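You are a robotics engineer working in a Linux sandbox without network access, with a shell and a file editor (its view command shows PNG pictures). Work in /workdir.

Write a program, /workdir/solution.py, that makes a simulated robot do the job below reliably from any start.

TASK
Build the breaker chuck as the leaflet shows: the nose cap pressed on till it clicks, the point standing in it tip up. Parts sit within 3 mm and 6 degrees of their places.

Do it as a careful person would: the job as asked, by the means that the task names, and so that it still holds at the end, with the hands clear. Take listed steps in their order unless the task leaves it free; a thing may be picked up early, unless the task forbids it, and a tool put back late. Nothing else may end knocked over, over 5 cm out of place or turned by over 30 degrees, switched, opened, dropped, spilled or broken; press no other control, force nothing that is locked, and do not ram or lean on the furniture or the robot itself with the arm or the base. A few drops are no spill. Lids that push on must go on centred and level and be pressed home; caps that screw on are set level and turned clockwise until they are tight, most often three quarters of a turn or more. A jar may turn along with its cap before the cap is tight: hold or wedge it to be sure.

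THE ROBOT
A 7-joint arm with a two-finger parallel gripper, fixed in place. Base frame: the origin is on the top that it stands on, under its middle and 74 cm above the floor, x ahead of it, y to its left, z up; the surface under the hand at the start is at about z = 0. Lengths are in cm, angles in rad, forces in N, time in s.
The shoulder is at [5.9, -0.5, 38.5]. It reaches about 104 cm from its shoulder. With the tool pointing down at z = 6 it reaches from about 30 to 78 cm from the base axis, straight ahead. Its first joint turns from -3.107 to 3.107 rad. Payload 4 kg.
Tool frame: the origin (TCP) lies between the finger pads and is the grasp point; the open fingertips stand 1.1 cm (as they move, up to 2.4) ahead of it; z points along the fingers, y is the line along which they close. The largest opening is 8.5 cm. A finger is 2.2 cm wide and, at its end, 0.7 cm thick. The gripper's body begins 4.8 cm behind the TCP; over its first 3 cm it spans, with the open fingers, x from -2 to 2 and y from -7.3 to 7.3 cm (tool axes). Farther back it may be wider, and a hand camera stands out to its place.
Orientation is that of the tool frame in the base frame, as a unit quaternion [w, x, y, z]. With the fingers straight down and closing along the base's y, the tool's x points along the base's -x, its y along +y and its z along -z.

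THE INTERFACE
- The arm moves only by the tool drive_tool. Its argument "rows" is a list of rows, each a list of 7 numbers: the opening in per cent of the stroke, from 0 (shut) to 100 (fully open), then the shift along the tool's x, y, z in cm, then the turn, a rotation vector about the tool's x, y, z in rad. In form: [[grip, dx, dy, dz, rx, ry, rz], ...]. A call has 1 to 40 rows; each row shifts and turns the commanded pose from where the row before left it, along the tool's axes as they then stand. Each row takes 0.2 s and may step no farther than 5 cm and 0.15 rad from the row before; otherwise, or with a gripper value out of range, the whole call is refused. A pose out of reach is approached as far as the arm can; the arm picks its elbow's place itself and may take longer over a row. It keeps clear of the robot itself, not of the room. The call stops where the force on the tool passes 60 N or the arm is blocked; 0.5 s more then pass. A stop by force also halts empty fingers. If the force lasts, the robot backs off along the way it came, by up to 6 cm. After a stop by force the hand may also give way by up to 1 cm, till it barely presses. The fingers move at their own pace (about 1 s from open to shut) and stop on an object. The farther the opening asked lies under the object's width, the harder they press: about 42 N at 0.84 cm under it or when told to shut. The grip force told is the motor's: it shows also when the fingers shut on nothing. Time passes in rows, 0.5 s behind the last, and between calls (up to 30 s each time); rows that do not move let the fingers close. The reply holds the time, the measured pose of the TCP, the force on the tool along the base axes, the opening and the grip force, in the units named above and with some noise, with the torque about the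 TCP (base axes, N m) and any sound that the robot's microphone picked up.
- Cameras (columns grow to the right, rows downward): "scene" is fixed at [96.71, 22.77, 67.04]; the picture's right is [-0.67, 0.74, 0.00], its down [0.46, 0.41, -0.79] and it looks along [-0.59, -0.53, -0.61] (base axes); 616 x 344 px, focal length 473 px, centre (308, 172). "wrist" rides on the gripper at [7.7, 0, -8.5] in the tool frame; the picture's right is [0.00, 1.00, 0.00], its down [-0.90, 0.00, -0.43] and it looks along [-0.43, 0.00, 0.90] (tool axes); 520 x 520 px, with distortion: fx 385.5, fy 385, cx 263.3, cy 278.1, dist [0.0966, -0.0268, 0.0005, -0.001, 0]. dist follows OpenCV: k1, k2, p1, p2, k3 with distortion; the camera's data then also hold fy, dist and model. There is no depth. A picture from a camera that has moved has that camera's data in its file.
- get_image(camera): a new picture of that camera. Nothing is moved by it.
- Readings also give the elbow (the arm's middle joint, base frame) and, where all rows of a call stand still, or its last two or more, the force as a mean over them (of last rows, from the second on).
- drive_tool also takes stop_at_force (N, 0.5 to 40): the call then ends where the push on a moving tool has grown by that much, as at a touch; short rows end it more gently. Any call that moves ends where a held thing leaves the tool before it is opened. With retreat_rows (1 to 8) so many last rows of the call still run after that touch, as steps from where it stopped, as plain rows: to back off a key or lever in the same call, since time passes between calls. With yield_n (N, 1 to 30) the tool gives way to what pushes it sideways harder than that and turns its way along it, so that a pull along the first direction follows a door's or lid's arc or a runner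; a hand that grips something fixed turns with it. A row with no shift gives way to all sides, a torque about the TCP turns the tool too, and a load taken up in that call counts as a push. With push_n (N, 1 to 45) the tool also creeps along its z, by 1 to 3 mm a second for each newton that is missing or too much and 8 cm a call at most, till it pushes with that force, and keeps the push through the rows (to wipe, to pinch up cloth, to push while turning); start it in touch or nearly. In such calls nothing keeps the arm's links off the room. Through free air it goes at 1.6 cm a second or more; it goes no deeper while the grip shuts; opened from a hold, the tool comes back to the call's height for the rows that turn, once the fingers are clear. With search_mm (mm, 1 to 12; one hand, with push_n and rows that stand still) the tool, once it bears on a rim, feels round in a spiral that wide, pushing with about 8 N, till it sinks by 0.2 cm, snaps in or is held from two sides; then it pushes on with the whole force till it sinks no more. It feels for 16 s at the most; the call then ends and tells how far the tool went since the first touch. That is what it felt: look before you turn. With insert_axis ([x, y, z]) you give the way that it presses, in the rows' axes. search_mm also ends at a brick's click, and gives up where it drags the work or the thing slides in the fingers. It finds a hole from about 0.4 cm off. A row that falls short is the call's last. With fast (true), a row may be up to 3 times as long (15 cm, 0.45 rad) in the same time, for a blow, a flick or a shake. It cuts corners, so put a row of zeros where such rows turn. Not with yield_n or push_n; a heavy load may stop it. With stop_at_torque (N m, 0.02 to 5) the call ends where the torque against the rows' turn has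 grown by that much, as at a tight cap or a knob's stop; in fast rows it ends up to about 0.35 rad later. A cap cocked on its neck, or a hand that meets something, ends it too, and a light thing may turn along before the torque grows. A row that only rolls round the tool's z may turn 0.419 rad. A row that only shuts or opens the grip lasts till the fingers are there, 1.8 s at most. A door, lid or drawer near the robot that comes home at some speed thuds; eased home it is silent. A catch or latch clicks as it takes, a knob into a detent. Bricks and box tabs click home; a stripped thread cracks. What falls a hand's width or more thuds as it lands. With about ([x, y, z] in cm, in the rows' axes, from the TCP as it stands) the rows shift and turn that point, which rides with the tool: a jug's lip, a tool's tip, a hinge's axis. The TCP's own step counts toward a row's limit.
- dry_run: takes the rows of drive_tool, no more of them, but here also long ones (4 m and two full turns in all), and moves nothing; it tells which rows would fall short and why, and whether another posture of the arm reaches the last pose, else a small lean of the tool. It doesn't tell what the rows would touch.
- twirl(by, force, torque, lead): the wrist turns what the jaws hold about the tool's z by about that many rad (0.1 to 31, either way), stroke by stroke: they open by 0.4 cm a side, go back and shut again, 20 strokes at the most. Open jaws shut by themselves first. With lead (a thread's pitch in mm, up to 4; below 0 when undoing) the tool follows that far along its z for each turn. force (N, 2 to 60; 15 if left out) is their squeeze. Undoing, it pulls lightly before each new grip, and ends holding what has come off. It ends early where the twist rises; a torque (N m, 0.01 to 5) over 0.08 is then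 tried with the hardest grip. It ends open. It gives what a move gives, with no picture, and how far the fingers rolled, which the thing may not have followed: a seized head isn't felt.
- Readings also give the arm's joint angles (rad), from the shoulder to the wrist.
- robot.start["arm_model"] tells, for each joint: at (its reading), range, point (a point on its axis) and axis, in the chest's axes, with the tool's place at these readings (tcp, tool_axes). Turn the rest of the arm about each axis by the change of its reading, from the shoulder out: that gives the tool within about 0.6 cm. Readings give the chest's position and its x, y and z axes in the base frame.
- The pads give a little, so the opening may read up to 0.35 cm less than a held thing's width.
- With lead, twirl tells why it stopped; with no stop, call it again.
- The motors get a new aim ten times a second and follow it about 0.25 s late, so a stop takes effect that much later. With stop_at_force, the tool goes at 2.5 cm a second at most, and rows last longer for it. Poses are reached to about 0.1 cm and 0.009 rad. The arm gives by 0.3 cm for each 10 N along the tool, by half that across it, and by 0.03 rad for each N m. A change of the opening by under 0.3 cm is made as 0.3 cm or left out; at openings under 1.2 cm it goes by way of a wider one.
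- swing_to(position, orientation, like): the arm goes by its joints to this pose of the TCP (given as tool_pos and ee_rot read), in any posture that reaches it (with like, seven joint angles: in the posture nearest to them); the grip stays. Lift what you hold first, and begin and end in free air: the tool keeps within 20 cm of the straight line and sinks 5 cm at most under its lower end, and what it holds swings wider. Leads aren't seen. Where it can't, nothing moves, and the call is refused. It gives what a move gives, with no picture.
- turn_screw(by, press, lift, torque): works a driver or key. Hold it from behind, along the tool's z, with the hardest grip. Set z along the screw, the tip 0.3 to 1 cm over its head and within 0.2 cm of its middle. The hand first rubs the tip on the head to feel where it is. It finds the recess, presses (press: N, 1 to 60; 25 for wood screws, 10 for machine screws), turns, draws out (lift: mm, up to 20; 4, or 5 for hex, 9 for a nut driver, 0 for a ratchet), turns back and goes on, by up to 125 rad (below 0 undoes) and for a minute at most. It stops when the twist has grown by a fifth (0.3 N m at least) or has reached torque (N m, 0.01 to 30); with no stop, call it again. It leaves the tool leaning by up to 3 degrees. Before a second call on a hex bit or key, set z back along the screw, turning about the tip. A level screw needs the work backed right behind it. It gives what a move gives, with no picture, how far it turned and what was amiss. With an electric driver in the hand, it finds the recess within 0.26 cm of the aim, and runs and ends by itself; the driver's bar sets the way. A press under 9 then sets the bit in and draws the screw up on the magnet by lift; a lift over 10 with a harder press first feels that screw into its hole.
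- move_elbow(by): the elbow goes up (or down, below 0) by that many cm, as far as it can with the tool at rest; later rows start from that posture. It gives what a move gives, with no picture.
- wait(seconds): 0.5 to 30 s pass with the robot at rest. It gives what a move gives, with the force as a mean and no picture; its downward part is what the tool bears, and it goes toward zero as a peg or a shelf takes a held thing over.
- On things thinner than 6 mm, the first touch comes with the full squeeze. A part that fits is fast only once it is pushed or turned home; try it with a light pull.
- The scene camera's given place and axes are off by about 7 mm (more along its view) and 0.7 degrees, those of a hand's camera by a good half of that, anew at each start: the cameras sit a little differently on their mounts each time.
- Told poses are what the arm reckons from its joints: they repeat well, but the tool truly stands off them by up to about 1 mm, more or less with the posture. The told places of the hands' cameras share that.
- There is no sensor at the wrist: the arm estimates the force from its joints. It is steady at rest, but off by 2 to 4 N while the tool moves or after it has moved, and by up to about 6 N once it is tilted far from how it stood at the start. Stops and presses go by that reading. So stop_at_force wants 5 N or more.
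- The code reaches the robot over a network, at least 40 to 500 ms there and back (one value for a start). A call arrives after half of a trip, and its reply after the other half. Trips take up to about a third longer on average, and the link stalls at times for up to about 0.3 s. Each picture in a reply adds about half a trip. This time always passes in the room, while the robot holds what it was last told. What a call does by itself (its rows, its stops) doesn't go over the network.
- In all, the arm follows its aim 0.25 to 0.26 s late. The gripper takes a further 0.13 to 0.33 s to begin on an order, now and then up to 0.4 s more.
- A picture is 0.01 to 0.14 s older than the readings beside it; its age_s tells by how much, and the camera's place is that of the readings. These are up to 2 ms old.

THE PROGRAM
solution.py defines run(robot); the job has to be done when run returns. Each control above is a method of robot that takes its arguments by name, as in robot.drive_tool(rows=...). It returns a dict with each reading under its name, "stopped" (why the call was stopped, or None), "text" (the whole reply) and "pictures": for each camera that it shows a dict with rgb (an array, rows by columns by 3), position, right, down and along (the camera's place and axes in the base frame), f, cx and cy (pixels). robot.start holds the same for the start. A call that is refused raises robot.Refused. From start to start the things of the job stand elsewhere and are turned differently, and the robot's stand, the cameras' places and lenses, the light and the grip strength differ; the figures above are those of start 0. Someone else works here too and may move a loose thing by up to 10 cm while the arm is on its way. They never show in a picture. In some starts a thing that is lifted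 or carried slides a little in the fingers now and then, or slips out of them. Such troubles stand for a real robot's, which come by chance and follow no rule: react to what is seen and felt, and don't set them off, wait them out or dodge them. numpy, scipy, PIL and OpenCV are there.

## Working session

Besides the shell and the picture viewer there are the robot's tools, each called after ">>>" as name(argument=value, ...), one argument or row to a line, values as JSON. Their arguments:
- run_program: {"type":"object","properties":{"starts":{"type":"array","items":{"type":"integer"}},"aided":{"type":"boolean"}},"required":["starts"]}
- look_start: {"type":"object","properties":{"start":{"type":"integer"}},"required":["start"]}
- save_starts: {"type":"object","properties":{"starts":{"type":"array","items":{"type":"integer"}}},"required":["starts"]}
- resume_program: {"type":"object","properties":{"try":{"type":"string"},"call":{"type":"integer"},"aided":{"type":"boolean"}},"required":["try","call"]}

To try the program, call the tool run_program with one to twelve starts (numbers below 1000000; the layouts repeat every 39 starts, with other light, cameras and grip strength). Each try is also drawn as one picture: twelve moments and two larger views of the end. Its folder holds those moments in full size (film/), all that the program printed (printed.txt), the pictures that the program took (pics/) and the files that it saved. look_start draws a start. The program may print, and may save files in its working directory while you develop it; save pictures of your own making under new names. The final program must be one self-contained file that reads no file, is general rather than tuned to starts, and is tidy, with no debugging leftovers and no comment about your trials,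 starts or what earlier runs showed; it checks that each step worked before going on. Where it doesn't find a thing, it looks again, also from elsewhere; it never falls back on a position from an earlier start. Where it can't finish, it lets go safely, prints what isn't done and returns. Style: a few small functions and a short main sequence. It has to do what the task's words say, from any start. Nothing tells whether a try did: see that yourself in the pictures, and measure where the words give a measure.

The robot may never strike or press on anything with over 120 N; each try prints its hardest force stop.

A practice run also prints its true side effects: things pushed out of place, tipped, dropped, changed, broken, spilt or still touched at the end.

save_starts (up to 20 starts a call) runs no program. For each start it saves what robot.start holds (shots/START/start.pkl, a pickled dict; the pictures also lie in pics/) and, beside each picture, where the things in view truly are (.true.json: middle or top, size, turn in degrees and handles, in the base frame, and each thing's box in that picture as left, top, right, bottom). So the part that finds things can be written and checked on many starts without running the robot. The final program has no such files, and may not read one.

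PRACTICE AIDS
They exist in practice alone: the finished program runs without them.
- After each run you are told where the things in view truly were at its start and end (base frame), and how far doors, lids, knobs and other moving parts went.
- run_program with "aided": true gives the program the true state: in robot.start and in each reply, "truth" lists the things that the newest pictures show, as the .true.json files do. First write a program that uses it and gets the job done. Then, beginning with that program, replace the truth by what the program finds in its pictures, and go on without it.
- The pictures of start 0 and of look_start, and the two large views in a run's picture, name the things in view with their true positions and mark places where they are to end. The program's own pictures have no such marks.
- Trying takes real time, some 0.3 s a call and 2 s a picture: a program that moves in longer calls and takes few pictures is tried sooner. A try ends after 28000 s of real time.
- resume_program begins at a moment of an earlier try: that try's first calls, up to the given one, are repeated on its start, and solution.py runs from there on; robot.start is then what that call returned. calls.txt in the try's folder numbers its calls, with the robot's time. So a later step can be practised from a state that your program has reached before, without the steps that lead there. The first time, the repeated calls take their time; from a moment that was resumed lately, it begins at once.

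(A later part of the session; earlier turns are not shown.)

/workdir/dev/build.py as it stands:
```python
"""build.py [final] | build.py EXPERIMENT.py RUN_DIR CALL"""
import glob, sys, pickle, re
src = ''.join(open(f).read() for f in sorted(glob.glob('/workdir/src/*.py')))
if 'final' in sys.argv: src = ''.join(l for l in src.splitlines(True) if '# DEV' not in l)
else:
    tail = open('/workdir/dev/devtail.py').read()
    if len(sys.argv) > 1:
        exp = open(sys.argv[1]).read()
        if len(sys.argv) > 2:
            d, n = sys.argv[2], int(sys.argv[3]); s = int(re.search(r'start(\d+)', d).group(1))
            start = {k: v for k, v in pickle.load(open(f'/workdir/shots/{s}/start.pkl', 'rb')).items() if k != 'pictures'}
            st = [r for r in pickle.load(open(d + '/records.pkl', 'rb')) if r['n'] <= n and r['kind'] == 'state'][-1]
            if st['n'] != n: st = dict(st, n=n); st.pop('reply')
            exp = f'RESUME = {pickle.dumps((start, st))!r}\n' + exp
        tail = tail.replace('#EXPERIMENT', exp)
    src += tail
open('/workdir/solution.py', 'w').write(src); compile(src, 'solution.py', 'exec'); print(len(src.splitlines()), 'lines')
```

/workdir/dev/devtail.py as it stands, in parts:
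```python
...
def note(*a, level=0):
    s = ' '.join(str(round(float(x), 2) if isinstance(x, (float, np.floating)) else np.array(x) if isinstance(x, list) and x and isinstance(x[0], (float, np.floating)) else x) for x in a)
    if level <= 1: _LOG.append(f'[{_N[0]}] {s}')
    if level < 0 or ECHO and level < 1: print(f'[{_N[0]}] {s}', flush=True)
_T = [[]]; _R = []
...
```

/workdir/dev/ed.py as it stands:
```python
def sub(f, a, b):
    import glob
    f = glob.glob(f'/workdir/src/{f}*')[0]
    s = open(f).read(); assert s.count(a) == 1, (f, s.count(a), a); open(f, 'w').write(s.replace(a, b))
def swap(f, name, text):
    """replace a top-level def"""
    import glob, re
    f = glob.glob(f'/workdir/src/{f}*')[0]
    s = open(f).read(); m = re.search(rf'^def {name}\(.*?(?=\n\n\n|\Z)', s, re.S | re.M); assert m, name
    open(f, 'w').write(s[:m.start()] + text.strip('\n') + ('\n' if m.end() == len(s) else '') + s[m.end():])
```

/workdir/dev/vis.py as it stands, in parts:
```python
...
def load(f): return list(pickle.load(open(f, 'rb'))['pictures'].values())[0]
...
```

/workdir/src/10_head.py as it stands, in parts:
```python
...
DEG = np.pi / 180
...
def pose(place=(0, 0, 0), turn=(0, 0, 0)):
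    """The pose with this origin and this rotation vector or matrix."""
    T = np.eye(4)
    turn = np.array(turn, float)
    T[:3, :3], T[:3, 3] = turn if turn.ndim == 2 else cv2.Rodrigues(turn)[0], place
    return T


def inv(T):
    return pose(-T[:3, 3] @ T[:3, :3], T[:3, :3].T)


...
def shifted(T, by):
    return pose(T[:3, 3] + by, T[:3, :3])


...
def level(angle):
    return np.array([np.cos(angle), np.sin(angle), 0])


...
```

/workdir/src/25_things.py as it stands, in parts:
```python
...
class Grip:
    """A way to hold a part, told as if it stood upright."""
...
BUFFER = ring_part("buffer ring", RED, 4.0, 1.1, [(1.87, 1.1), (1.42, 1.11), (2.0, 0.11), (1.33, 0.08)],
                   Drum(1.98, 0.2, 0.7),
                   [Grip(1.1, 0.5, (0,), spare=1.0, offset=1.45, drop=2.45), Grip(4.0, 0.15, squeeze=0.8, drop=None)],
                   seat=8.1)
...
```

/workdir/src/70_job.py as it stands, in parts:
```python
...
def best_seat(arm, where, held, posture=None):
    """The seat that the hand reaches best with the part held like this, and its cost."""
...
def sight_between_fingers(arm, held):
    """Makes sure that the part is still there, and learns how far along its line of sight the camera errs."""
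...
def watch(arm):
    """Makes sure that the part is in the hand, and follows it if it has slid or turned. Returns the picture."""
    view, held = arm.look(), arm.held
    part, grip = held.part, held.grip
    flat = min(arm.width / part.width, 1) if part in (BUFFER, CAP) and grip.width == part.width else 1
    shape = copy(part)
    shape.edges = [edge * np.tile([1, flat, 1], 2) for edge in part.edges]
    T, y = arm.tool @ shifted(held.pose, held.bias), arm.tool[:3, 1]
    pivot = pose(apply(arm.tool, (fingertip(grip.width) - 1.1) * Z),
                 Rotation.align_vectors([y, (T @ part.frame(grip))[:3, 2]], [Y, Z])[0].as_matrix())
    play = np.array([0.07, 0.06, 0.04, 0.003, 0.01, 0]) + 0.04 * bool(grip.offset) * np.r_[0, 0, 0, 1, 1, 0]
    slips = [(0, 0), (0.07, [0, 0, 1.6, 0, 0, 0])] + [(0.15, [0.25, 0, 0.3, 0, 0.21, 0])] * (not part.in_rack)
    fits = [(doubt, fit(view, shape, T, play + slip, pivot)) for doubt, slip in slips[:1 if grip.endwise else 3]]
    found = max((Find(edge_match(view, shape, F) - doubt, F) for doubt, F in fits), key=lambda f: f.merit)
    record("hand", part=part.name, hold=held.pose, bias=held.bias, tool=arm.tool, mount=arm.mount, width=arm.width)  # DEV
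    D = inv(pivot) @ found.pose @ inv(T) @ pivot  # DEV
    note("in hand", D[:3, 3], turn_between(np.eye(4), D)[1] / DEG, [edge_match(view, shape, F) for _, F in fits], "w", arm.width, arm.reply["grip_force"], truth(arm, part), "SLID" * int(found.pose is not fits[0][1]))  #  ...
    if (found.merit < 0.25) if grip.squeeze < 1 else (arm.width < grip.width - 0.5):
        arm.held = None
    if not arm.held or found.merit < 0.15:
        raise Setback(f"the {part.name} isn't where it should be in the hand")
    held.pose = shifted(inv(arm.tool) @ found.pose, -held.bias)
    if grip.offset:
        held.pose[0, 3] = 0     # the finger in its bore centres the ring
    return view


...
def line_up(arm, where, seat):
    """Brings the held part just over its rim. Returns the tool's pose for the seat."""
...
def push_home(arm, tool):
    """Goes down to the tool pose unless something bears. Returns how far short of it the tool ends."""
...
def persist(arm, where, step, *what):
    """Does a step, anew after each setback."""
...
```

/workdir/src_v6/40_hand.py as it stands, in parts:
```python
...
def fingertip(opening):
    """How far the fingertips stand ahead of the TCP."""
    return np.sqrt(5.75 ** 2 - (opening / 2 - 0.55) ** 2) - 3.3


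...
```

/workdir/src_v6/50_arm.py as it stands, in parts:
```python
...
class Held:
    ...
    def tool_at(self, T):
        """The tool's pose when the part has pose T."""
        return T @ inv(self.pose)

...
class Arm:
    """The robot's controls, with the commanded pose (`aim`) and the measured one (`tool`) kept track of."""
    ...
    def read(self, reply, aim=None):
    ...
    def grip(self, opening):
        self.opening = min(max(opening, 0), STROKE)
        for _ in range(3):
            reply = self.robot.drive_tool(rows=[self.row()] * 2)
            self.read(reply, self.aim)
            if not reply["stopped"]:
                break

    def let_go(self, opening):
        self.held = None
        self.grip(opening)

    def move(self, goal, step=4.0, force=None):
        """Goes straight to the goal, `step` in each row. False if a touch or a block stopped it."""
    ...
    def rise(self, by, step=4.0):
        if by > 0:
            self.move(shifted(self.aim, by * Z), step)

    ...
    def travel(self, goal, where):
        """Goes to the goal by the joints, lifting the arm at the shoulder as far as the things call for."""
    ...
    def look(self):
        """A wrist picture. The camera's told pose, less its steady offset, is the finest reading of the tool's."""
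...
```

View /workdir/view/a.png

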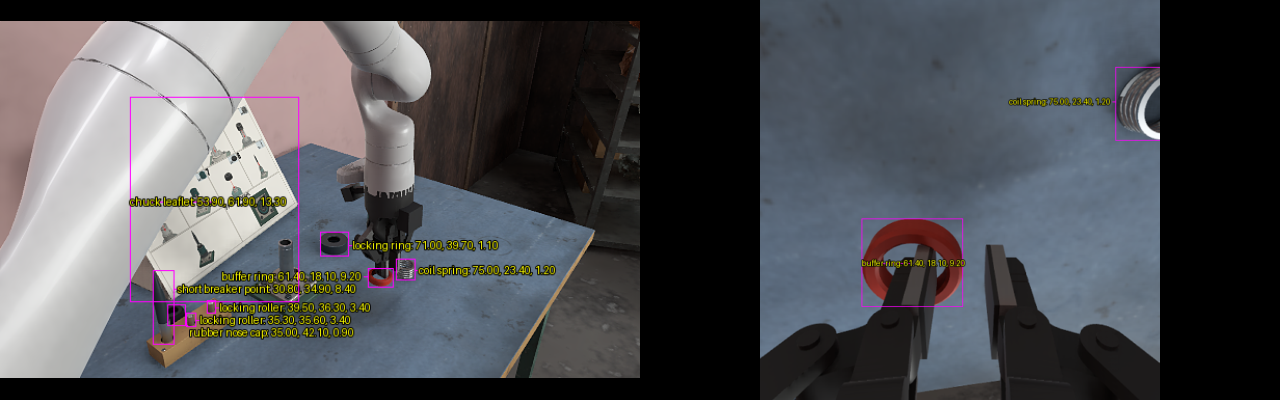

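```bash
cd /workdir && cat dev/devtail.py | sed -n 1,200p; python - <<'E'
import pickle,glob,numpy as np
for f in sorted(glob.glob('/workdir/runs/034_start*/records.pkl')):
    R=[r for r in pickle.load(open(f,'rb')) if r['kind']=='hand']
    print(f.split('/')[-2],R[-1]['hold'][:3,3].round(2),R[-1]['bias'].round(2))
E
```

```text
def lean(T):
    return np.arccos(np.clip(T[2, 2], -1, 1))


def wrap(angle):
    return (angle + np.pi) % (2 * np.pi) - np.pi


np.set_printoptions(precision=2, suppress=True, linewidth=250)
_N = [0]; _LOG = []; ECHO = False
def note(*a, level=0):
    s = ' '.join(str(round(float(x), 2) if isinstance(x, (float, np.floating)) else np.array(x) if isinstance(x, list) and x and isinstance(x[0], (float, np.floating)) else x) for x in a)
    if level <= 1: _LOG.append(f'[{_N[0]}] {s}')
    if level < 0 or ECHO and level < 1: print(f'[{_N[0]}] {s}', flush=True)
_T = [[]]; _R = []
def record(kind, **kw): _R.append(dict(kind=kind, n=_N[0], truth=_T[0], **kw))
def state(arm, where, label):
    record('state', label=label, where={k.name: v.copy() for k, v in where.items()}, mount=arm.mount, opening=arm.opening, aim=arm.aim, tool=arm.tool, width=arm.width, reply={k: v for k, v in arm.reply.items() if k not in ('pictures', 'truth')})
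def truth(arm, part):
    key = {'point': 'breaker point'}.get(part.name, ' '.join(part.name.split()[-2:]))
    ts = [t for t in _T[0] if key in t['name']]
    if not ts: return ''
    t = min(ts, key=lambda t: np.linalg.norm(np.array(t['centre']) - arm.tool[:3, 3]))
    return f"TRUE {t['centre']} tilt {t['tilt']} in tool {apply(inv(arm.tool), t['centre'])}"
class _Spy:
    def __init__(s, r): s.r = r; s.start = r.start; s.Refused = r.Refused
    def __getattr__(s, k):
        def f(**kw):
            o = getattr(s.r, k)(**kw); _N[0] += 1
            if 'truth' in o: _T[0] = o['truth']
            if o.get('heard'): note('HEARD', o['heard'])
            if o.get('stopped'): note('STOP', o['stopped'][:110], level=1)
            return o
        return f
def resumed(robot):
    import pickle
    start, st = pickle.loads(RESUME)
    _N[0] = st['n']; robot.start = start
    arm = Arm(robot); arm.mount, arm.opening = st['mount'], st.get('opening', st['width'])
    arm.read(st['reply'], st['aim']) if 'reply' in st else arm.read(robot.wait(seconds=.5))
    things = {t.name: t for t in [SPINDLE, RACK, LEAFLET, *STEPS]}
    return arm, {things[k]: v for k, v in st['where'].items()}, st
#EXPERIMENT
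_run = run
def run(robot):
    import traceback, time, pickle
    t = time.process_time()
    try: _run(_Spy(robot))
    except Exception: note(traceback.format_exc(), level=-1)
    pickle.dump(_R, open('records.pkl', 'wb')); open('log.txt', 'w').write('\n'.join(_LOG) + '\n')
    print('calls', _N[0], 'cpu', round(time.process_time() - t))
034_start14 [ 0.  -1.4  2.9] [-0.05 -0.01  0.07]
034_start146 [ 0.   -1.38  2.69] [-0.14 -0.04  0.19]
034_start21 [ 0.   -1.47  2.88] [-0.02 -0.    0.03]
034_start37 [ 0.   -1.46  2.86] [ 0.06  0.01 -0.08]
034_start41 [ 0.   -1.41  2.9 ] [-0.1  -0.02  0.13]
034_start53 [ 0.   -1.45  2.95] [ 0.09  0.02 -0.12]
034_start69 [ 0.   -1.41  3.01] [ 0.  0. -0.]
034_start78 [ 0.   -1.44  2.88] [-0.09 -0.01  0.12]
```

```bash
cd /workdir && python - <<'E'
exec(open('/workdir/dev/ed.py').read())
sub('70', """        held.pose[0, 3] = 0     # the finger in its bore centres the ring
""", """        # the finger in its bore centres the ring, and that finger's tip limits how far down it can be brought
        held.pose[[0, 2], 3] = 0, fingertip(grip.width) + grip.low
""")
E
cat > dev/x9.py <<'E'
def true_z(arm):
    arm.look()
    t = [t for t in _T[0] if 'buffer' in t['name']]
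    return (t[0]['centre'][2], t[0]['tilt']) if t else (-1, -1)

def run(robot):
    arm, where = Arm(robot), {}
    persist(arm, where, survey)
    for _ in range(3):
        tool, held = persist(arm, where, hover, BUFFER)
        arm.move(shifted(tool, 1.5 * Z), 2); arm.move(tool, 0.25, force=8)
        try: sight_between_fingers(arm, held); break
        except Setback: arm.rise(8); where.pop(BUFFER, None)
    ring = tool @ held.pose
    where.pop(BUFFER, None)
    for k in range(12):
        t = ring @ pose(turn=k * 2.7 * DEG * Z) @ inv(held.pose)
        arm.move(t, 0.5); arm.grip(0.1); w = arm.width
        arm.move(shifted(t, 0.3 * Z), 0.5); arm.grip(1.7)
        z, tilt = true_z(arm)
        note("bench", k, w, z, tilt)
        if z > 0.75:
            arm.grip(0.1); break
        arm.grip(2.1)
    else:
        arm.move(t, 0.5); arm.grip(0.1)
    arm.held = held; arm.rise(8, 2); watch(arm)
    seat, cost = best_seat(arm, where, arm.held, arm.joints)
    over = (BUFFER.entry - BUFFER.seat + 0.6) * Z
    arm.travel(shifted(held.tool_at(seat), over + 3.5 * Z), where); watch(arm)
    for tries in range(5):
        tool = shifted(line_up(arm, where, shifted(seat, 0.08 * bool(tries) * level(2.4 * tries))), held.grip.drop * Z)
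        if push_home(arm, tool) < 0.15: break
    arm.let_go(1.5); note("tube opened a bit", *true_z(arm))
    at = arm.aim
    for dx in (0.3, -0.3, 0):
        arm.move(at @ pose(dx * X), 0.15)
    note("tube wiggled", *true_z(arm))
    arm.grip(2.1); note("tube opened", *true_z(arm))
    arm.rise(2, 0.7); note("tube risen", *true_z(arm))
E
python dev/build.py dev/x9.py
```

```text
1588 lines
```

>>> run_program(
  starts=[146,14,37,41,69,78,29,10],
  aided=true,
)

```text
start 146: the program ran to its end; ended at 106 s after 52 calls; force stops 0; side effects: ch buffer is still touched; picture: runs/035_start146/film.png
truly, at the start (base frame, cm): locking roller middle [35.3, 30.6, 3.4], turned 9.0 degrees; locking roller middle [39.5, 31.3, 3.4], turned 9.0 degrees; locking ring middle [73.3, 23.2, 1.1], turned -99.0 degrees; coil spring middle [84.4, 46.0, 1.2], turned 87.0 degrees; buffer ring middle [72.2, 33.4, 0.6], turned 169.0 degrees; grip sleeve middle [43.2, 40.3, 2.0], turned 42.0 degrees; short breaker point middle [30.8, 29.9, 8.4], turned 9.0 degrees; rubber nose cap middle [25.5, 21.6, 0.9], turned -108.0 degrees; chuck leaflet middle [55.8, 60.0, 13.3], turned 0.0 degrees
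truly, at the end (base frame, cm): locking roller middle [35.3, 30.6, 3.4], turned 9.0 degrees; locking roller middle [39.5, 31.3, 3.4], turned 9.0 degrees; locking ring middle [73.3, 23.2, 1.1], turned -99.0 degrees; coil spring middle [84.4, 46.0, 1.2], turned 87.0 degrees; buffer ring middle [54.9, 29.9, 13.0], turned -177.0 degrees; grip sleeve middle [43.2, 40.3, 2.0], turned 42.0 degrees; short breaker point middle [30.8, 29.9, 8.4], turned 9.0 degrees; rubber nose cap middle [25.5, 21.6, 0.9], turned -108.0 degrees; chuck leaflet middle [55.8, 60.0, 13.3], turned 0.0 degrees
calls 52 cpu 15

start 14: the program ran to its end; ended at 105 s after 52 calls; force stops 0; side effects: none; picture: runs/035_start14/film.png
truly, at the start (base frame, cm): locking roller middle [29.5, 31.3, 3.4], turned 9.0 degrees; locking ring middle [56.8, 28.0, 1.1], turned 62.0 degrees; coil spring middle [65.0, 43.3, 1.2], turned 148.0 degrees; buffer ring middle [53.3, 38.6, 0.6], turned 163.0 degrees; grip sleeve middle [76.0, 45.4, 2.0], turned -102.0 degrees; short breaker point middle [20.8, 29.9, 8.4], turned 9.0 degrees; rubber nose cap middle [25.5, 38.6, 0.9], turned 6.0 degrees
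truly, at the end (base frame, cm): locking roller middle [25.3, 30.6, 3.4], turned 9.0 degrees; locking roller middle [29.5, 31.3, 3.4], turned 9.0 degrees; locking ring middle [56.8, 28.0, 1.1], turned 62.0 degrees; coil spring middle [65.0, 43.3, 1.2], turned 148.0 degrees; buffer ring middle [44.5, 29.6, 4.2], turned -149.0 degrees; grip sleeve middle [76.0, 45.4, 2.0], turned -102.0 degrees; short breaker point middle [20.8, 29.9, 8.4], turned 9.0 degrees; rubber nose cap middle [25.5, 38.6, 0.9], turned 6.0 degrees; chuck leaflet middle [31.6, 59.0, 13.3], turned 17.0 degrees
calls 52 cpu 15

start 37: the program ran to its end; ended at 85 s after 50 calls; force stops 0; side effects: none; picture: runs/035_start37/film.png
truly, at the start (base frame, cm): locking roller middle [35.3, 35.6, 3.4], turned 9.0 degrees; locking roller middle [39.5, 36.3, 3.4], turned 9.0 degrees; locking ring middle [71.0, 39.7, 1.1], turned -176.0 degrees; coil spring middle [75.0, 23.4, 1.2], turned 170.0 degrees; buffer ring middle [66.9, 28.6, 0.6], turned -128.0 degrees; grip sleeve middle [85.0, 39.7, 2.0], turned -60.0 degrees; short breaker point middle [30.8, 34.9, 8.4], turned 9.0 degrees; rubber nose cap middle [35.0, 42.1, 0.9], turned -153.0 degrees; chuck leaflet middle [53.9, 61.9, 13.3], turned 18.0 degrees
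truly, at the end (base frame, cm): locking roller middle [35.3, 35.6, 3.4], turned 9.0 degrees; locking roller middle [39.5, 36.3, 3.4], turned 9.0 degrees; locking ring middle [71.0, 39.7, 1.1], turned -176.0 degrees; coil spring middle [75.0, 23.4, 1.2], turned 170.0 degrees; buffer ring middle [54.5, 34.6, 4.2], turned -95.0 degrees; grip sleeve middle [85.0, 39.7, 2.0], turned -60.0 degrees; short breaker point middle [30.8, 34.9, 8.4], turned 9.0 degrees; rubber nose cap middle [35.0, 42.1, 0.9], turned -153.0 degrees; chuck leaflet middle [53.9, 61.9, 13.3], turned 18.0 degrees
calls 50 cpu 16

start 41: the program ran to its end; ended at 164 s after 121 calls; force stops 0; side effects: none; picture: runs/035_start41/film.png
truly, at the start (base frame, cm): locking ring middle [53.7, 42.7, 1.1], turned 55.0 degrees; coil spring middle [41.1, 47.7, 1.2], turned -110.0 degrees; buffer ring middle [31.3, 18.8, 0.6], turned 144.0 degrees; grip sleeve middle [57.9, 23.2, 2.0], turned 80.0 degrees; short breaker point middle [20.8, 34.9, 8.4], turned 9.0 degrees; rubber nose cap middle [63.2, 36.8, 0.9], turned 131.0 degrees; chuck leaflet middle [46.9, 63.7, 13.3], turned -5.0 degrees
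truly, at the end (base frame, cm): locking roller middle [25.3, 35.6, 3.4], turned 9.0 degrees; locking roller middle [29.5, 36.3, 3.4], turned 9.0 degrees; locking ring middle [53.7, 42.7, 1.1], turned 55.0 degrees; coil spring middle [41.1, 47.7, 1.2], turned -110.0 degrees; buffer ring middle [44.5, 34.6, 4.2], turned 145.0 degrees; grip sleeve middle [57.9, 23.2, 2.0], turned 80.0 degrees; short breaker point middle [20.8, 34.9, 8.4], turned 9.0 degrees; rubber nose cap middle [63.2, 36.8, 0.9], turned 131.0 degrees; chuck leaflet middle [46.9, 63.7, 13.3], turned -5.0 degrees
calls 121 cpu 16

start 69: the program ran to its end; ended at 166 s after 119 calls; force stops 0; side effects: none; picture: runs/035_start69/film.png
truly, at the start (base frame, cm): locking roller middle [35.3, 35.6, 3.4], turned 9.0 degrees; locking roller middle [39.5, 36.3, 3.4], turned 9.0 degrees; locking ring middle [70.1, 41.6, 1.1], turned -43.0 degrees; coil spring middle [45.5, 43.2, 1.2], turned -45.0 degrees; buffer ring middle [61.4, 44.6, 0.6], turned 26.0 degrees; grip sleeve middle [62.2, 22.8, 2.0], turned -170.0 degrees; short breaker point middle [30.8, 34.9, 8.4], turned 9.0 degrees; rubber nose cap middle [53.0, 22.6, 0.9], turned 42.0 degrees; circuit board middle [-10.4, 38.5, 0.7], turned 12.0 degrees; battery cover middle [-10.7, 27.3, 2.1], turned 9.0 degrees
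truly, at the end (base frame, cm): locking roller middle [39.5, 36.3, 3.4], turned 9.0 degrees; locking ring middle [70.1, 41.6, 1.1], turned -43.0 degrees; coil spring middle [45.5, 43.2, 1.2], turned -45.0 degrees; buffer ring middle [54.5, 34.6, 4.2], turned 41.0 degrees; grip sleeve middle [62.2, 22.8, 2.0], turned -170.0 degrees; short breaker point middle [30.8, 34.9, 8.4], turned 9.0 degrees; rubber nose cap middle [53.0, 22.6, 0.9], turned 42.0 degrees; chuck leaflet middle [60.2, 63.0, 13.3], turned 10.0 degrees
calls 119 cpu 16

start 78: the program ran to its end; ended at 155 s after 119 calls; force stops 0; side effects: none; picture: runs/035_start78/film.png
truly, at the start (base frame, cm): locking roller middle [69.7, -20.6, 3.4], turned -171.0 degrees; locking roller middle [65.5, -21.3, 3.4], turned -171.0 degrees; locking ring middle [48.7, -32.3, 1.1], turned -19.0 degrees; coil spring middle [18.8, -28.6, 1.2], turned -153.0 degrees; buffer ring middle [28.8, -37.9, 0.6], turned -36.0 degrees; grip sleeve middle [27.1, -14.5, 2.0], turned -75.0 degrees; short breaker point middle [74.2, -19.9, 8.4], turned -171.0 degrees; rubber nose cap middle [29.3, -28.2, 0.9], turned -6.0 degrees
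truly, at the end (base frame, cm): locking roller middle [69.7, -20.6, 3.4], turned -171.0 degrees; locking roller middle [65.5, -21.3, 3.4], turned -171.0 degrees; locking ring middle [48.7, -32.3, 1.1], turned -19.0 degrees; coil spring middle [18.8, -28.6, 1.2], turned -153.0 degrees; buffer ring middle [50.4, -19.6, 4.2], turned 21.0 degrees; grip sleeve middle [27.1, -14.5, 2.0], turned -75.0 degrees; short breaker point middle [74.2, -19.9, 8.4], turned -171.0 degrees; rubber nose cap middle [29.3, -28.2, 0.9], turned -6.0 degrees; chuck leaflet middle [55.5, -51.1, 13.3], turned -171.0 degrees
calls 119 cpu 16

start 29: the program ran to its end; ended at 202 s after 120 calls; force stops 0; side effects: none; picture: runs/035_start29/film.png
truly, at the start (base frame, cm): locking roller middle [35.3, 30.6, 3.4], turned 9.0 degrees; locking roller middle [39.5, 31.3, 3.4], turned 9.0 degrees; locking ring middle [73.3, 23.2, 1.1], turned -99.0 degrees; coil spring middle [84.4, 46.0, 1.2], turned 87.0 degrees; buffer ring middle [72.2, 33.4, 0.6], turned 169.0 degrees; grip sleeve middle [43.2, 40.3, 2.0], turned 42.0 degrees; short breaker point middle [30.8, 29.9, 8.4], turned 9.0 degrees; rubber nose cap middle [25.5, 21.6, 0.9], turned -108.0 degrees
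truly, at the end (base frame, cm): locking roller middle [35.3, 30.6, 3.4], turned 9.0 degrees; locking roller middle [39.5, 31.3, 3.4], turned 9.0 degrees; locking ring middle [73.3, 23.2, 1.1], turned -99.0 degrees; coil spring middle [84.4, 46.0, 1.2], turned 87.0 degrees; buffer ring middle [54.5, 29.6, 4.6], turned -172.0 degrees; grip sleeve middle [43.2, 40.3, 2.0], turned 42.0 degrees; short breaker point middle [30.8, 29.9, 8.4], turned 9.0 degrees; rubber nose cap middle [25.5, 21.6, 0.9], turned -108.0 degrees; chuck leaflet middle [55.8, 60.0, 13.3], turned 0.0 degrees
calls 120 cpu 17

start 10: the program ran to its end; ended at 222 s after 121 calls; force stops 0; side effects: none; picture: runs/035_start10/film.png
truly, at the start (base frame, cm): locking roller middle [30.3, 25.6, 3.4], turned 9.0 degrees; locking roller middle [34.5, 26.3, 3.4], turned 9.0 degrees; locking ring middle [77.8, 23.8, 1.1], turned 118.0 degrees; coil spring middle [64.8, 35.6, 1.2], turned 176.0 degrees; buffer ring middle [42.3, 37.3, 0.6], turned 4.0 degrees; grip sleeve middle [50.9, 11.8, 2.0], turned -172.0 degrees; short breaker point middle [25.8, 24.9, 8.4], turned 9.0 degrees; rubber nose cap middle [30.7, 5.9, 0.9], turned 106.0 degrees; chuck leaflet middle [41.6, 55.6, 13.3], turned 7.0 degrees
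truly, at the end (base frame, cm): locking roller middle [30.3, 25.6, 3.4], turned 9.0 degrees; locking roller middle [34.5, 26.3, 3.4], turned 9.0 degrees; locking ring middle [77.8, 23.8, 1.1], turned 118.0 degrees; coil spring middle [64.8, 35.6, 1.2], turned 176.0 degrees; buffer ring middle [49.5, 24.6, 4.2], turned 5.0 degrees; grip sleeve middle [50.9, 11.8, 2.0], turned -172.0 degrees; short breaker point middle [25.8, 24.9, 8.4], turned 9.0 degrees; rubber nose cap middle [30.7, 5.9, 0.9], turned 106.0 degrees; chuck leaflet middle [41.6, 55.6, 13.3], turned 7.0 degrees
calls 121 cpu 17
```

```bash
cd /workdir && for f in runs/035_start*/log.txt; do echo -n "$(basename $(dirname $f)): "; grep -E "\] (bench|tube|push)" $f | sed -E 's/^\[[0-9]+\] //; s/bench [0-9]+ /b/; s/tube //' | tr '\n' '|' | sed -E 's/ +/ /g' | cut -c1-420; echo; done
```

```text
035_start10: b1.08 0.6 0|b1.08 0.6 0|b1.08 0.6 0|b1.08 0.6 0|b1.08 0.6 0|b1.08 0.6 0|b1.08 0.6 0|b1.08 0.6 0|b1.08 0.6 0|b1.08 0.6 0|b1.08 0.6 0|b1.08 0.6 0|push [0.01 0. 0.19] [0.1 1. 1.8] 1.08 False|push [ 0.02 -0.04 -0.03] [-0.3 0.8 2.3] 1.08 True|opened a bit 10.5 9|wiggled 4.2 0|opened 4.2 0|risen 4.2 0|

035_start14: b1.12 0.9 2|push [-0.03 -0.05 -0.05] [-0.3 -0.4 -0.3] 1.12 True|opened a bit 4.2 0|wiggled 4.2 0|opened 4.2 0|risen 4.2 0|

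035_start146: b1.12 0.9 1|push [ 0.01 -0.01 -0.08] [ 1.1 -0.7 1.8] 1.12 True|opened a bit 11.0 2|wiggled 11.0 2|opened 11.0 5|risen 13.0 1|

035_start29: b1.12 0.6 0|b1.08 0.6 0|b1.08 0.6 0|b1.08 0.6 0|b1.08 0.6 0|b1.08 0.6 0|b1.08 0.6 0|b1.08 0.6 0|b1.08 0.6 0|b1.08 0.6 0|b1.08 0.6 0|b1.08 0.6 0|push [-0. -0.01 -0.07] [-1. -1.2 1.8] 1.08 True|opened a bit 10.5 9|wiggled 4.6 8|opened 4.6 8|risen 4.6 8|

035_start37: b1.16 0.9 1|push [-0.01 0.06 -0.02] [-0.7 0.1 2.3] 1.16 True|opened a bit 4.2 0|wiggled 4.2 0|opened 4.2 0|risen 4.2 0|

035_start41: b1.07 0.6 0|b1.07 0.6 0|b1.07 0.6 0|b1.07 0.6 0|b1.07 0.6 0|b1.07 0.6 0|b1.07 0.6 0|b1.07 0.6 0|b1.07 0.6 0|b1.07 0.6 0|b1.07 0.6 0|b1.07 0.6 0|push [ 0.03 0.03 -0.05] [-0.2 -2.6 0.8] 1.07 True|opened a bit 4.2 0|wiggled 4.2 0|opened 4.2 0|risen 4.2 0|

035_start69: b1.12 0.6 0|b1.09 0.6 0|b1.09 0.6 0|b1.09 0.6 0|b1.09 0.6 0|b1.09 0.6 0|b1.09 0.6 0|b1.09 0.6 0|b1.09 0.6 0|b1.09 0.6 0|b1.09 0.6 0|b1.09 0.6 0|push [0. 0.04 0.02] [-0.9 -1. 2.2] 1.09 True|opened a bit 4.2 0|wiggled 4.2 0|opened 4.2 0|risen 4.2 0|

035_start78: b1.12 0.6 0|b1.08 0.6 0|b1.12 0.6 0|b1.08 0.6 0|b1.08 0.6 0|b1.08 0.6 0|b1.08 0.6 0|b1.12 0.6 0|b1.08 0.6 0|b1.08 0.6 0|b1.08 0.6 0|b1.08 0.6 0|push [-0. -0.01 -0.03] [ 0.9 -0.8 2. ] 1.08 True|opened a bit 10.5 9|wiggled 4.2 0|opened 4.2 0|risen 4.2 0|
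```

```bash
cd /workdir && python - <<'E'
exec(open('/workdir/dev/ed.py').read())
sub('25', "[Grip(1.1, 0.5, (0,), spare=1.0, offset=1.45, drop=2.45), Grip(4.0, 0.15, squeeze=0.8, drop=None)],",
 "[Grip(1.1, 0.5, (0,), squeeze=0.15, spare=1.0, offset=1.45, drop=2.45),\n                    Grip(4.0, 0.15, squeeze=0.8, drop=None)],")
t=open('dev/x9.py').read()
a=t.index("    for k in range(12):"); b=t.index("    arm.held = held;")
t=t[:a]+'''    shut = held.grip.width - held.grip.squeeze
    for k in range(5):
        t = ring @ pose(turn=k * 10.5 * DEG * Z) @ inv(held.pose)
        arm.move(t, 0.5); arm.grip(shut); w, f = arm.width, arm.reply["grip_force"]
        arm.move(shifted(t, 0.3 * Z), 0.5); arm.grip(2.1)
        z, tilt = true_z(arm)
        note("bench", k, w, round(f), z)
        if z > 0.75:
            arm.move(shifted(t, -0.35 * Z), 0.1); fz = arm.reply["ft_force"][2]; arm.move(shifted(t, 0.3 * Z), 0.3)
            note("bench", k, "stripped", round(fz), true_z(arm)[0])
            break
    arm.move(t, 0.5); arm.grip(shut); note("bench", 9, "regrip", arm.width)
'''+t[b:]
a=t.index("    arm.let_go(1.5)")
t=t[:a]+'''    arm.let_go(2.1); note("tube opened", *true_z(arm))
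    arm.rise(2, 0.7); note("tube risen", *true_z(arm))
'''
open('dev/x9.py','w').write(t)
E
python dev/build.py dev/x9.py
```

```text
1585 lines
```

>>> run_program(
  starts=[146,14,37,41,69,78,29,10],
  aided=true,
)

```text
start 146: the program ran to its end; ended at 104 s after 50 calls; force stops 0; side effects: none; picture: runs/036_start146/film.png
truly, at the start (base frame, cm): locking roller middle [35.3, 30.6, 3.4], turned 9.0 degrees; locking roller middle [39.5, 31.3, 3.4], turned 9.0 degrees; locking ring middle [73.3, 23.2, 1.1], turned -99.0 degrees; coil spring middle [84.4, 46.0, 1.2], turned 87.0 degrees; buffer ring middle [72.2, 33.4, 0.6], turned 169.0 degrees; grip sleeve middle [43.2, 40.3, 2.0], turned 42.0 degrees; short breaker point middle [30.8, 29.9, 8.4], turned 9.0 degrees; rubber nose cap middle [25.5, 21.6, 0.9], turned -108.0 degrees; chuck leaflet middle [55.8, 60.0, 13.3], turned 0.0 degrees
truly, at the end (base frame, cm): locking roller middle [35.3, 30.6, 3.4], turned 9.0 degrees; locking roller middle [39.5, 31.3, 3.4], turned 9.0 degrees; locking ring middle [73.3, 23.2, 1.1], turned -99.0 degrees; coil spring middle [84.4, 46.0, 1.2], turned 87.0 degrees; buffer ring middle [54.5, 29.6, 4.2], turned 165.0 degrees; grip sleeve middle [43.2, 40.3, 2.0], turned 42.0 degrees; short breaker point middle [30.8, 29.9, 8.4], turned 9.0 degrees; rubber nose cap middle [25.5, 21.6, 0.9], turned -108.0 degrees; chuck leaflet middle [55.8, 60.0, 13.3], turned 0.0 degrees
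calls 50 cpu 15

start 14: the program ran to its end; ended at 103 s after 50 calls; force stops 0; side effects: none; picture: runs/036_start14/film.png
truly, at the start (base frame, cm): locking roller middle [29.5, 31.3, 3.4], turned 9.0 degrees; locking ring middle [56.8, 28.0, 1.1], turned 62.0 degrees; coil spring middle [65.0, 43.3, 1.2], turned 148.0 degrees; buffer ring middle [53.3, 38.6, 0.6], turned 163.0 degrees; grip sleeve middle [76.0, 45.4, 2.0], turned -102.0 degrees; short breaker point middle [20.8, 29.9, 8.4], turned 9.0 degrees; rubber nose cap middle [25.5, 38.6, 0.9], turned 6.0 degrees
truly, at the end (base frame, cm): locking roller middle [25.3, 30.6, 3.4], turned 9.0 degrees; locking roller middle [29.5, 31.3, 3.4], turned 9.0 degrees; locking ring middle [56.8, 28.0, 1.1], turned 62.0 degrees; coil spring middle [65.0, 43.3, 1.2], turned 148.0 degrees; buffer ring middle [44.6, 29.6, 4.2], turned 177.0 degrees; grip sleeve middle [76.0, 45.4, 2.0], turned -102.0 degrees; short breaker point middle [20.8, 29.9, 8.4], turned 9.0 degrees; rubber nose cap middle [25.5, 38.6, 0.9], turned 6.0 degrees; chuck leaflet middle [31.6, 59.0, 13.3], turned 17.0 degrees
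calls 50 cpu 15

start 37: the program ran to its end; ended at 84 s after 48 calls; force stops 0; side effects: none; picture: runs/036_start37/film.png
truly, at the start (base frame, cm): locking roller middle [35.3, 35.6, 3.4], turned 9.0 degrees; locking roller middle [39.5, 36.3, 3.4], turned 9.0 degrees; locking ring middle [71.0, 39.7, 1.1], turned -176.0 degrees; coil spring middle [75.0, 23.4, 1.2], turned 170.0 degrees; buffer ring middle [66.9, 28.6, 0.6], turned -128.0 degrees; grip sleeve middle [85.0, 39.7, 2.0], turned -60.0 degrees; short breaker point middle [30.8, 34.9, 8.4], turned 9.0 degrees; rubber nose cap middle [35.0, 42.1, 0.9], turned -153.0 degrees; chuck leaflet middle [53.9, 61.9, 13.3], turned 18.0 degrees
truly, at the end (base frame, cm): locking roller middle [35.3, 35.6, 3.4], turned 9.0 degrees; locking roller middle [39.5, 36.3, 3.4], turned 9.0 degrees; locking ring middle [71.0, 39.7, 1.1], turned -176.0 degrees; coil spring middle [75.0, 23.4, 1.2], turned 170.0 degrees; buffer ring middle [54.5, 34.6, 4.2], turned -127.0 degrees; grip sleeve middle [85.0, 39.7, 2.0], turned -60.0 degrees; short breaker point middle [30.8, 34.9, 8.4], turned 9.0 degrees; rubber nose cap middle [35.0, 42.1, 0.9], turned -153.0 degrees; chuck leaflet middle [53.9, 61.9, 13.3], turned 18.0 degrees
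calls 48 cpu 16

start 41: the program ran to its end; ended at 153 s after 80 calls; force stops 0; side effects: none; picture: runs/036_start41/film.png
truly, at the start (base frame, cm): locking ring middle [53.7, 42.7, 1.1], turned 55.0 degrees; coil spring middle [41.1, 47.7, 1.2], turned -110.0 degrees; buffer ring middle [31.3, 18.8, 0.6], turned 144.0 degrees; grip sleeve middle [57.9, 23.2, 2.0], turned 80.0 degrees; short breaker point middle [20.8, 34.9, 8.4], turned 9.0 degrees; rubber nose cap middle [63.2, 36.8, 0.9], turned 131.0 degrees; chuck leaflet middle [46.9, 63.7, 13.3], turned -5.0 degrees
truly, at the end (base frame, cm): locking roller middle [29.5, 36.3, 3.4], turned 9.0 degrees; locking ring middle [53.7, 42.7, 1.1], turned 55.0 degrees; coil spring middle [41.1, 47.7, 1.2], turned -110.0 degrees; buffer ring middle [44.5, 34.6, 4.2], turned 118.0 degrees; grip sleeve middle [57.9, 23.2, 2.0], turned 80.0 degrees; short breaker point middle [20.8, 34.9, 8.4], turned 9.0 degrees; rubber nose cap middle [63.2, 36.8, 0.9], turned 131.0 degrees; chuck leaflet middle [46.9, 63.7, 13.3], turned -5.0 degrees
calls 80 cpu 21

start 69: the program ran to its end; ended at 107 s after 66 calls; force stops 0; side effects: none; picture: runs/036_start69/film.png
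truly, at the start (base frame, cm): locking roller middle [35.3, 35.6, 3.4], turned 9.0 degrees; locking roller middle [39.5, 36.3, 3.4], turned 9.0 degrees; locking ring middle [70.1, 41.6, 1.1], turned -43.0 degrees; coil spring middle [45.5, 43.2, 1.2], turned -45.0 degrees; buffer ring middle [61.4, 44.6, 0.6], turned 26.0 degrees; grip sleeve middle [62.2, 22.8, 2.0], turned -170.0 degrees; short breaker point middle [30.8, 34.9, 8.4], turned 9.0 degrees; rubber nose cap middle [53.0, 22.6, 0.9], turned 42.0 degrees; circuit board middle [-10.4, 38.5, 0.7], turned 12.0 degrees; battery cover middle [-10.7, 27.3, 2.1], turned 9.0 degrees
truly, at the end (base frame, cm): locking roller middle [39.5, 36.3, 3.4], turned 9.0 degrees; locking ring middle [70.1, 41.6, 1.1], turned -43.0 degrees; coil spring middle [45.5, 43.2, 1.2], turned -45.0 degrees; buffer ring middle [54.5, 34.6, 4.2], turned 28.0 degrees; grip sleeve middle [62.2, 22.8, 2.0], turned -170.0 degrees; short breaker point middle [30.8, 34.9, 8.4], turned 9.0 degrees; rubber nose cap middle [53.0, 22.6, 0.9], turned 42.0 degrees; chuck leaflet middle [60.2, 63.0, 13.3], turned 10.0 degrees
calls 66 cpu 15

start 78: the program ran to its end; ended at 93 s after 54 calls; force stops 0; side effects: none; picture: runs/036_start78/film.png
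truly, at the start (base frame, cm): locking roller middle [69.7, -20.6, 3.4], turned -171.0 degrees; locking roller middle [65.5, -21.3, 3.4], turned -171.0 degrees; locking ring middle [48.7, -32.3, 1.1], turned -19.0 degrees; coil spring middle [18.8, -28.6, 1.2], turned -153.0 degrees; buffer ring middle [28.8, -37.9, 0.6], turned -36.0 degrees; grip sleeve middle [27.1, -14.5, 2.0], turned -75.0 degrees; short breaker point middle [74.2, -19.9, 8.4], turned -171.0 degrees; rubber nose cap middle [29.3, -28.2, 0.9], turned -6.0 degrees
truly, at the end (base frame, cm): locking roller middle [69.7, -20.6, 3.4], turned -171.0 degrees; locking roller middle [65.5, -21.3, 3.4], turned -171.0 degrees; locking ring middle [48.7, -32.3, 1.1], turned -19.0 degrees; coil spring middle [18.8, -28.6, 1.2], turned -153.0 degrees; buffer ring middle [50.5, -19.7, 4.2], turned 12.0 degrees; grip sleeve middle [27.1, -14.5, 2.0], turned -75.0 degrees; short breaker point middle [74.2, -19.9, 8.4], turned -171.0 degrees; rubber nose cap middle [29.3, -28.2, 0.9], turned -6.0 degrees; chuck leaflet middle [55.5, -51.1, 13.3], turned -171.0 degrees
calls 54 cpu 14

start 29: the program ran to its end; ended at 132 s after 65 calls; force stops 0; side effects: none; picture: runs/036_start29/film.png
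truly, at the start (base frame, cm): locking roller middle [35.3, 30.6, 3.4], turned 9.0 degrees; locking roller middle [39.5, 31.3, 3.4], turned 9.0 degrees; locking ring middle [73.3, 23.2, 1.1], turned -99.0 degrees; coil spring middle [84.4, 46.0, 1.2], turned 87.0 degrees; buffer ring middle [72.2, 33.4, 0.6], turned 169.0 degrees; grip sleeve middle [43.2, 40.3, 2.0], turned 42.0 degrees; short breaker point middle [30.8, 29.9, 8.4], turned 9.0 degrees; rubber nose cap middle [25.5, 21.6, 0.9], turned -108.0 degrees
truly, at the end (base frame, cm): locking roller middle [35.3, 30.6, 3.4], turned 9.0 degrees; locking roller middle [39.5, 31.3, 3.4], turned 9.0 degrees; locking ring middle [73.3, 23.2, 1.1], turned -99.0 degrees; coil spring middle [84.4, 46.0, 1.2], turned 87.0 degrees; buffer ring middle [54.5, 29.6, 4.2], turned -173.0 degrees; grip sleeve middle [43.2, 40.3, 2.0], turned 42.0 degrees; short breaker point middle [30.8, 29.9, 8.4], turned 9.0 degrees; rubber nose cap middle [25.5, 21.6, 0.9], turned -108.0 degrees; chuck leaflet middle [55.8, 60.0, 13.3], turned 0.0 degrees
calls 65 cpu 15

start 10: the program ran to its end; ended at 134 s after 60 calls; force stops 0; side effects: none; picture: runs/036_start10/film.png
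truly, at the start (base frame, cm): locking roller middle [30.3, 25.6, 3.4], turned 9.0 degrees; locking roller middle [34.5, 26.3, 3.4], turned 9.0 degrees; locking ring middle [77.8, 23.8, 1.1], turned 118.0 degrees; coil spring middle [64.8, 35.6, 1.2], turned 176.0 degrees; buffer ring middle [42.3, 37.3, 0.6], turned 4.0 degrees; grip sleeve middle [50.9, 11.8, 2.0], turned -172.0 degrees; short breaker point middle [25.8, 24.9, 8.4], turned 9.0 degrees; rubber nose cap middle [30.7, 5.9, 0.9], turned 106.0 degrees; chuck leaflet middle [41.6, 55.6, 13.3], turned 7.0 degrees
truly, at the end (base frame, cm): locking roller middle [30.3, 25.6, 3.4], turned 9.0 degrees; locking roller middle [34.5, 26.3, 3.4], turned 9.0 degrees; locking ring middle [77.8, 23.8, 1.1], turned 118.0 degrees; coil spring middle [64.8, 35.6, 1.2], turned 176.0 degrees; buffer ring middle [49.5, 24.6, 4.2], turned 4.0 degrees; grip sleeve middle [50.9, 11.8, 2.0], turned -172.0 degrees; short breaker point middle [25.8, 24.9, 8.4], turned 9.0 degrees; rubber nose cap middle [30.7, 5.9, 0.9], turned 106.0 degrees; chuck leaflet middle [41.6, 55.6, 13.3], turned 7.0 degrees
calls 60 cpu 16
```

```bash
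cd /workdir && for f in runs/036_start*/log.txt; do echo -n "$(basename $(dirname $f)): "; grep -E "\] (bench|tube|push)" $f | sed -E 's/^\[[0-9]+\] //; s/bench [0-9]+ /b/; s/tube //' | tr '\n' '|' | sed -E 's/ +/ /g' | cut -c1-420; echo; done
```

```text
036_start10: b1.12 10 0.6|b1.16 10 0.6|b1.16 7 0.9|bstripped 2 0.6|bregrip 1.16|push [-0.01 -0.01 -0.09] [ 0.4 -0.9 3. ] 1.16 True|opened 4.2 0|risen 4.2 0|

036_start14: b1.15 10 1.1|bstripped 1 0.6|bregrip 1.12|push [ 0.03 0.03 -0.05] [-0.5 0.5 0. ] 1.12 True|opened 4.2 0|risen 4.2 0|

036_start146: b1.16 12 0.9|bstripped 1 0.6|bregrip 1.16|push [ 0.02 -0.02 -0.06] [ 1. -0.9 1.1] 1.16 True|opened 4.2 0|risen 4.2 0|

036_start29: b1.15 14 0.6|b1.08 14 0.6|b1.12 14 0.6|b1.15 12 0.9|bstripped 1 0.6|bregrip 1.15|push [-0.01 -0.02 -0.07] [ 0.7 -1. 1.7] 1.15 True|opened 4.2 0|risen 4.2 0|

036_start37: b1.19 6 0.9|bstripped 0 0.6|bregrip 1.16|push [ 0.01 0.01 -0.01] [-1.2 -0.8 1.2] 1.16 True|opened 4.2 0|risen 4.2 0|

036_start41: b1.11 15 0.6|b1.15 8 0.6|b1.15 13 0.9|bstripped 2 0.6|bregrip 1.15|push [-0.01 0. -0.02] [-0.5 -2.2 1.2] 1.15 True|opened 4.2 0|risen 4.2 0|

036_start69: b1.09 7 0.6|b1.15 9 0.6|b1.15 16 0.6|b1.09 19 0.6|b1.12 17 0.6|bregrip 1.12|push [ 0. -0.01 -0.01] [-0.7 0.6 1.8] 1.12 True|opened 4.2 0|risen 4.2 0|

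036_start78: b1.08 10 0.6|b1.16 5 0.9|bstripped 0 0.6|bregrip 1.16|push [ 0.01 0. -0.06] [0.9 0.7 1.3] 1.16 True|opened 4.2 0|risen 4.2 0|
```

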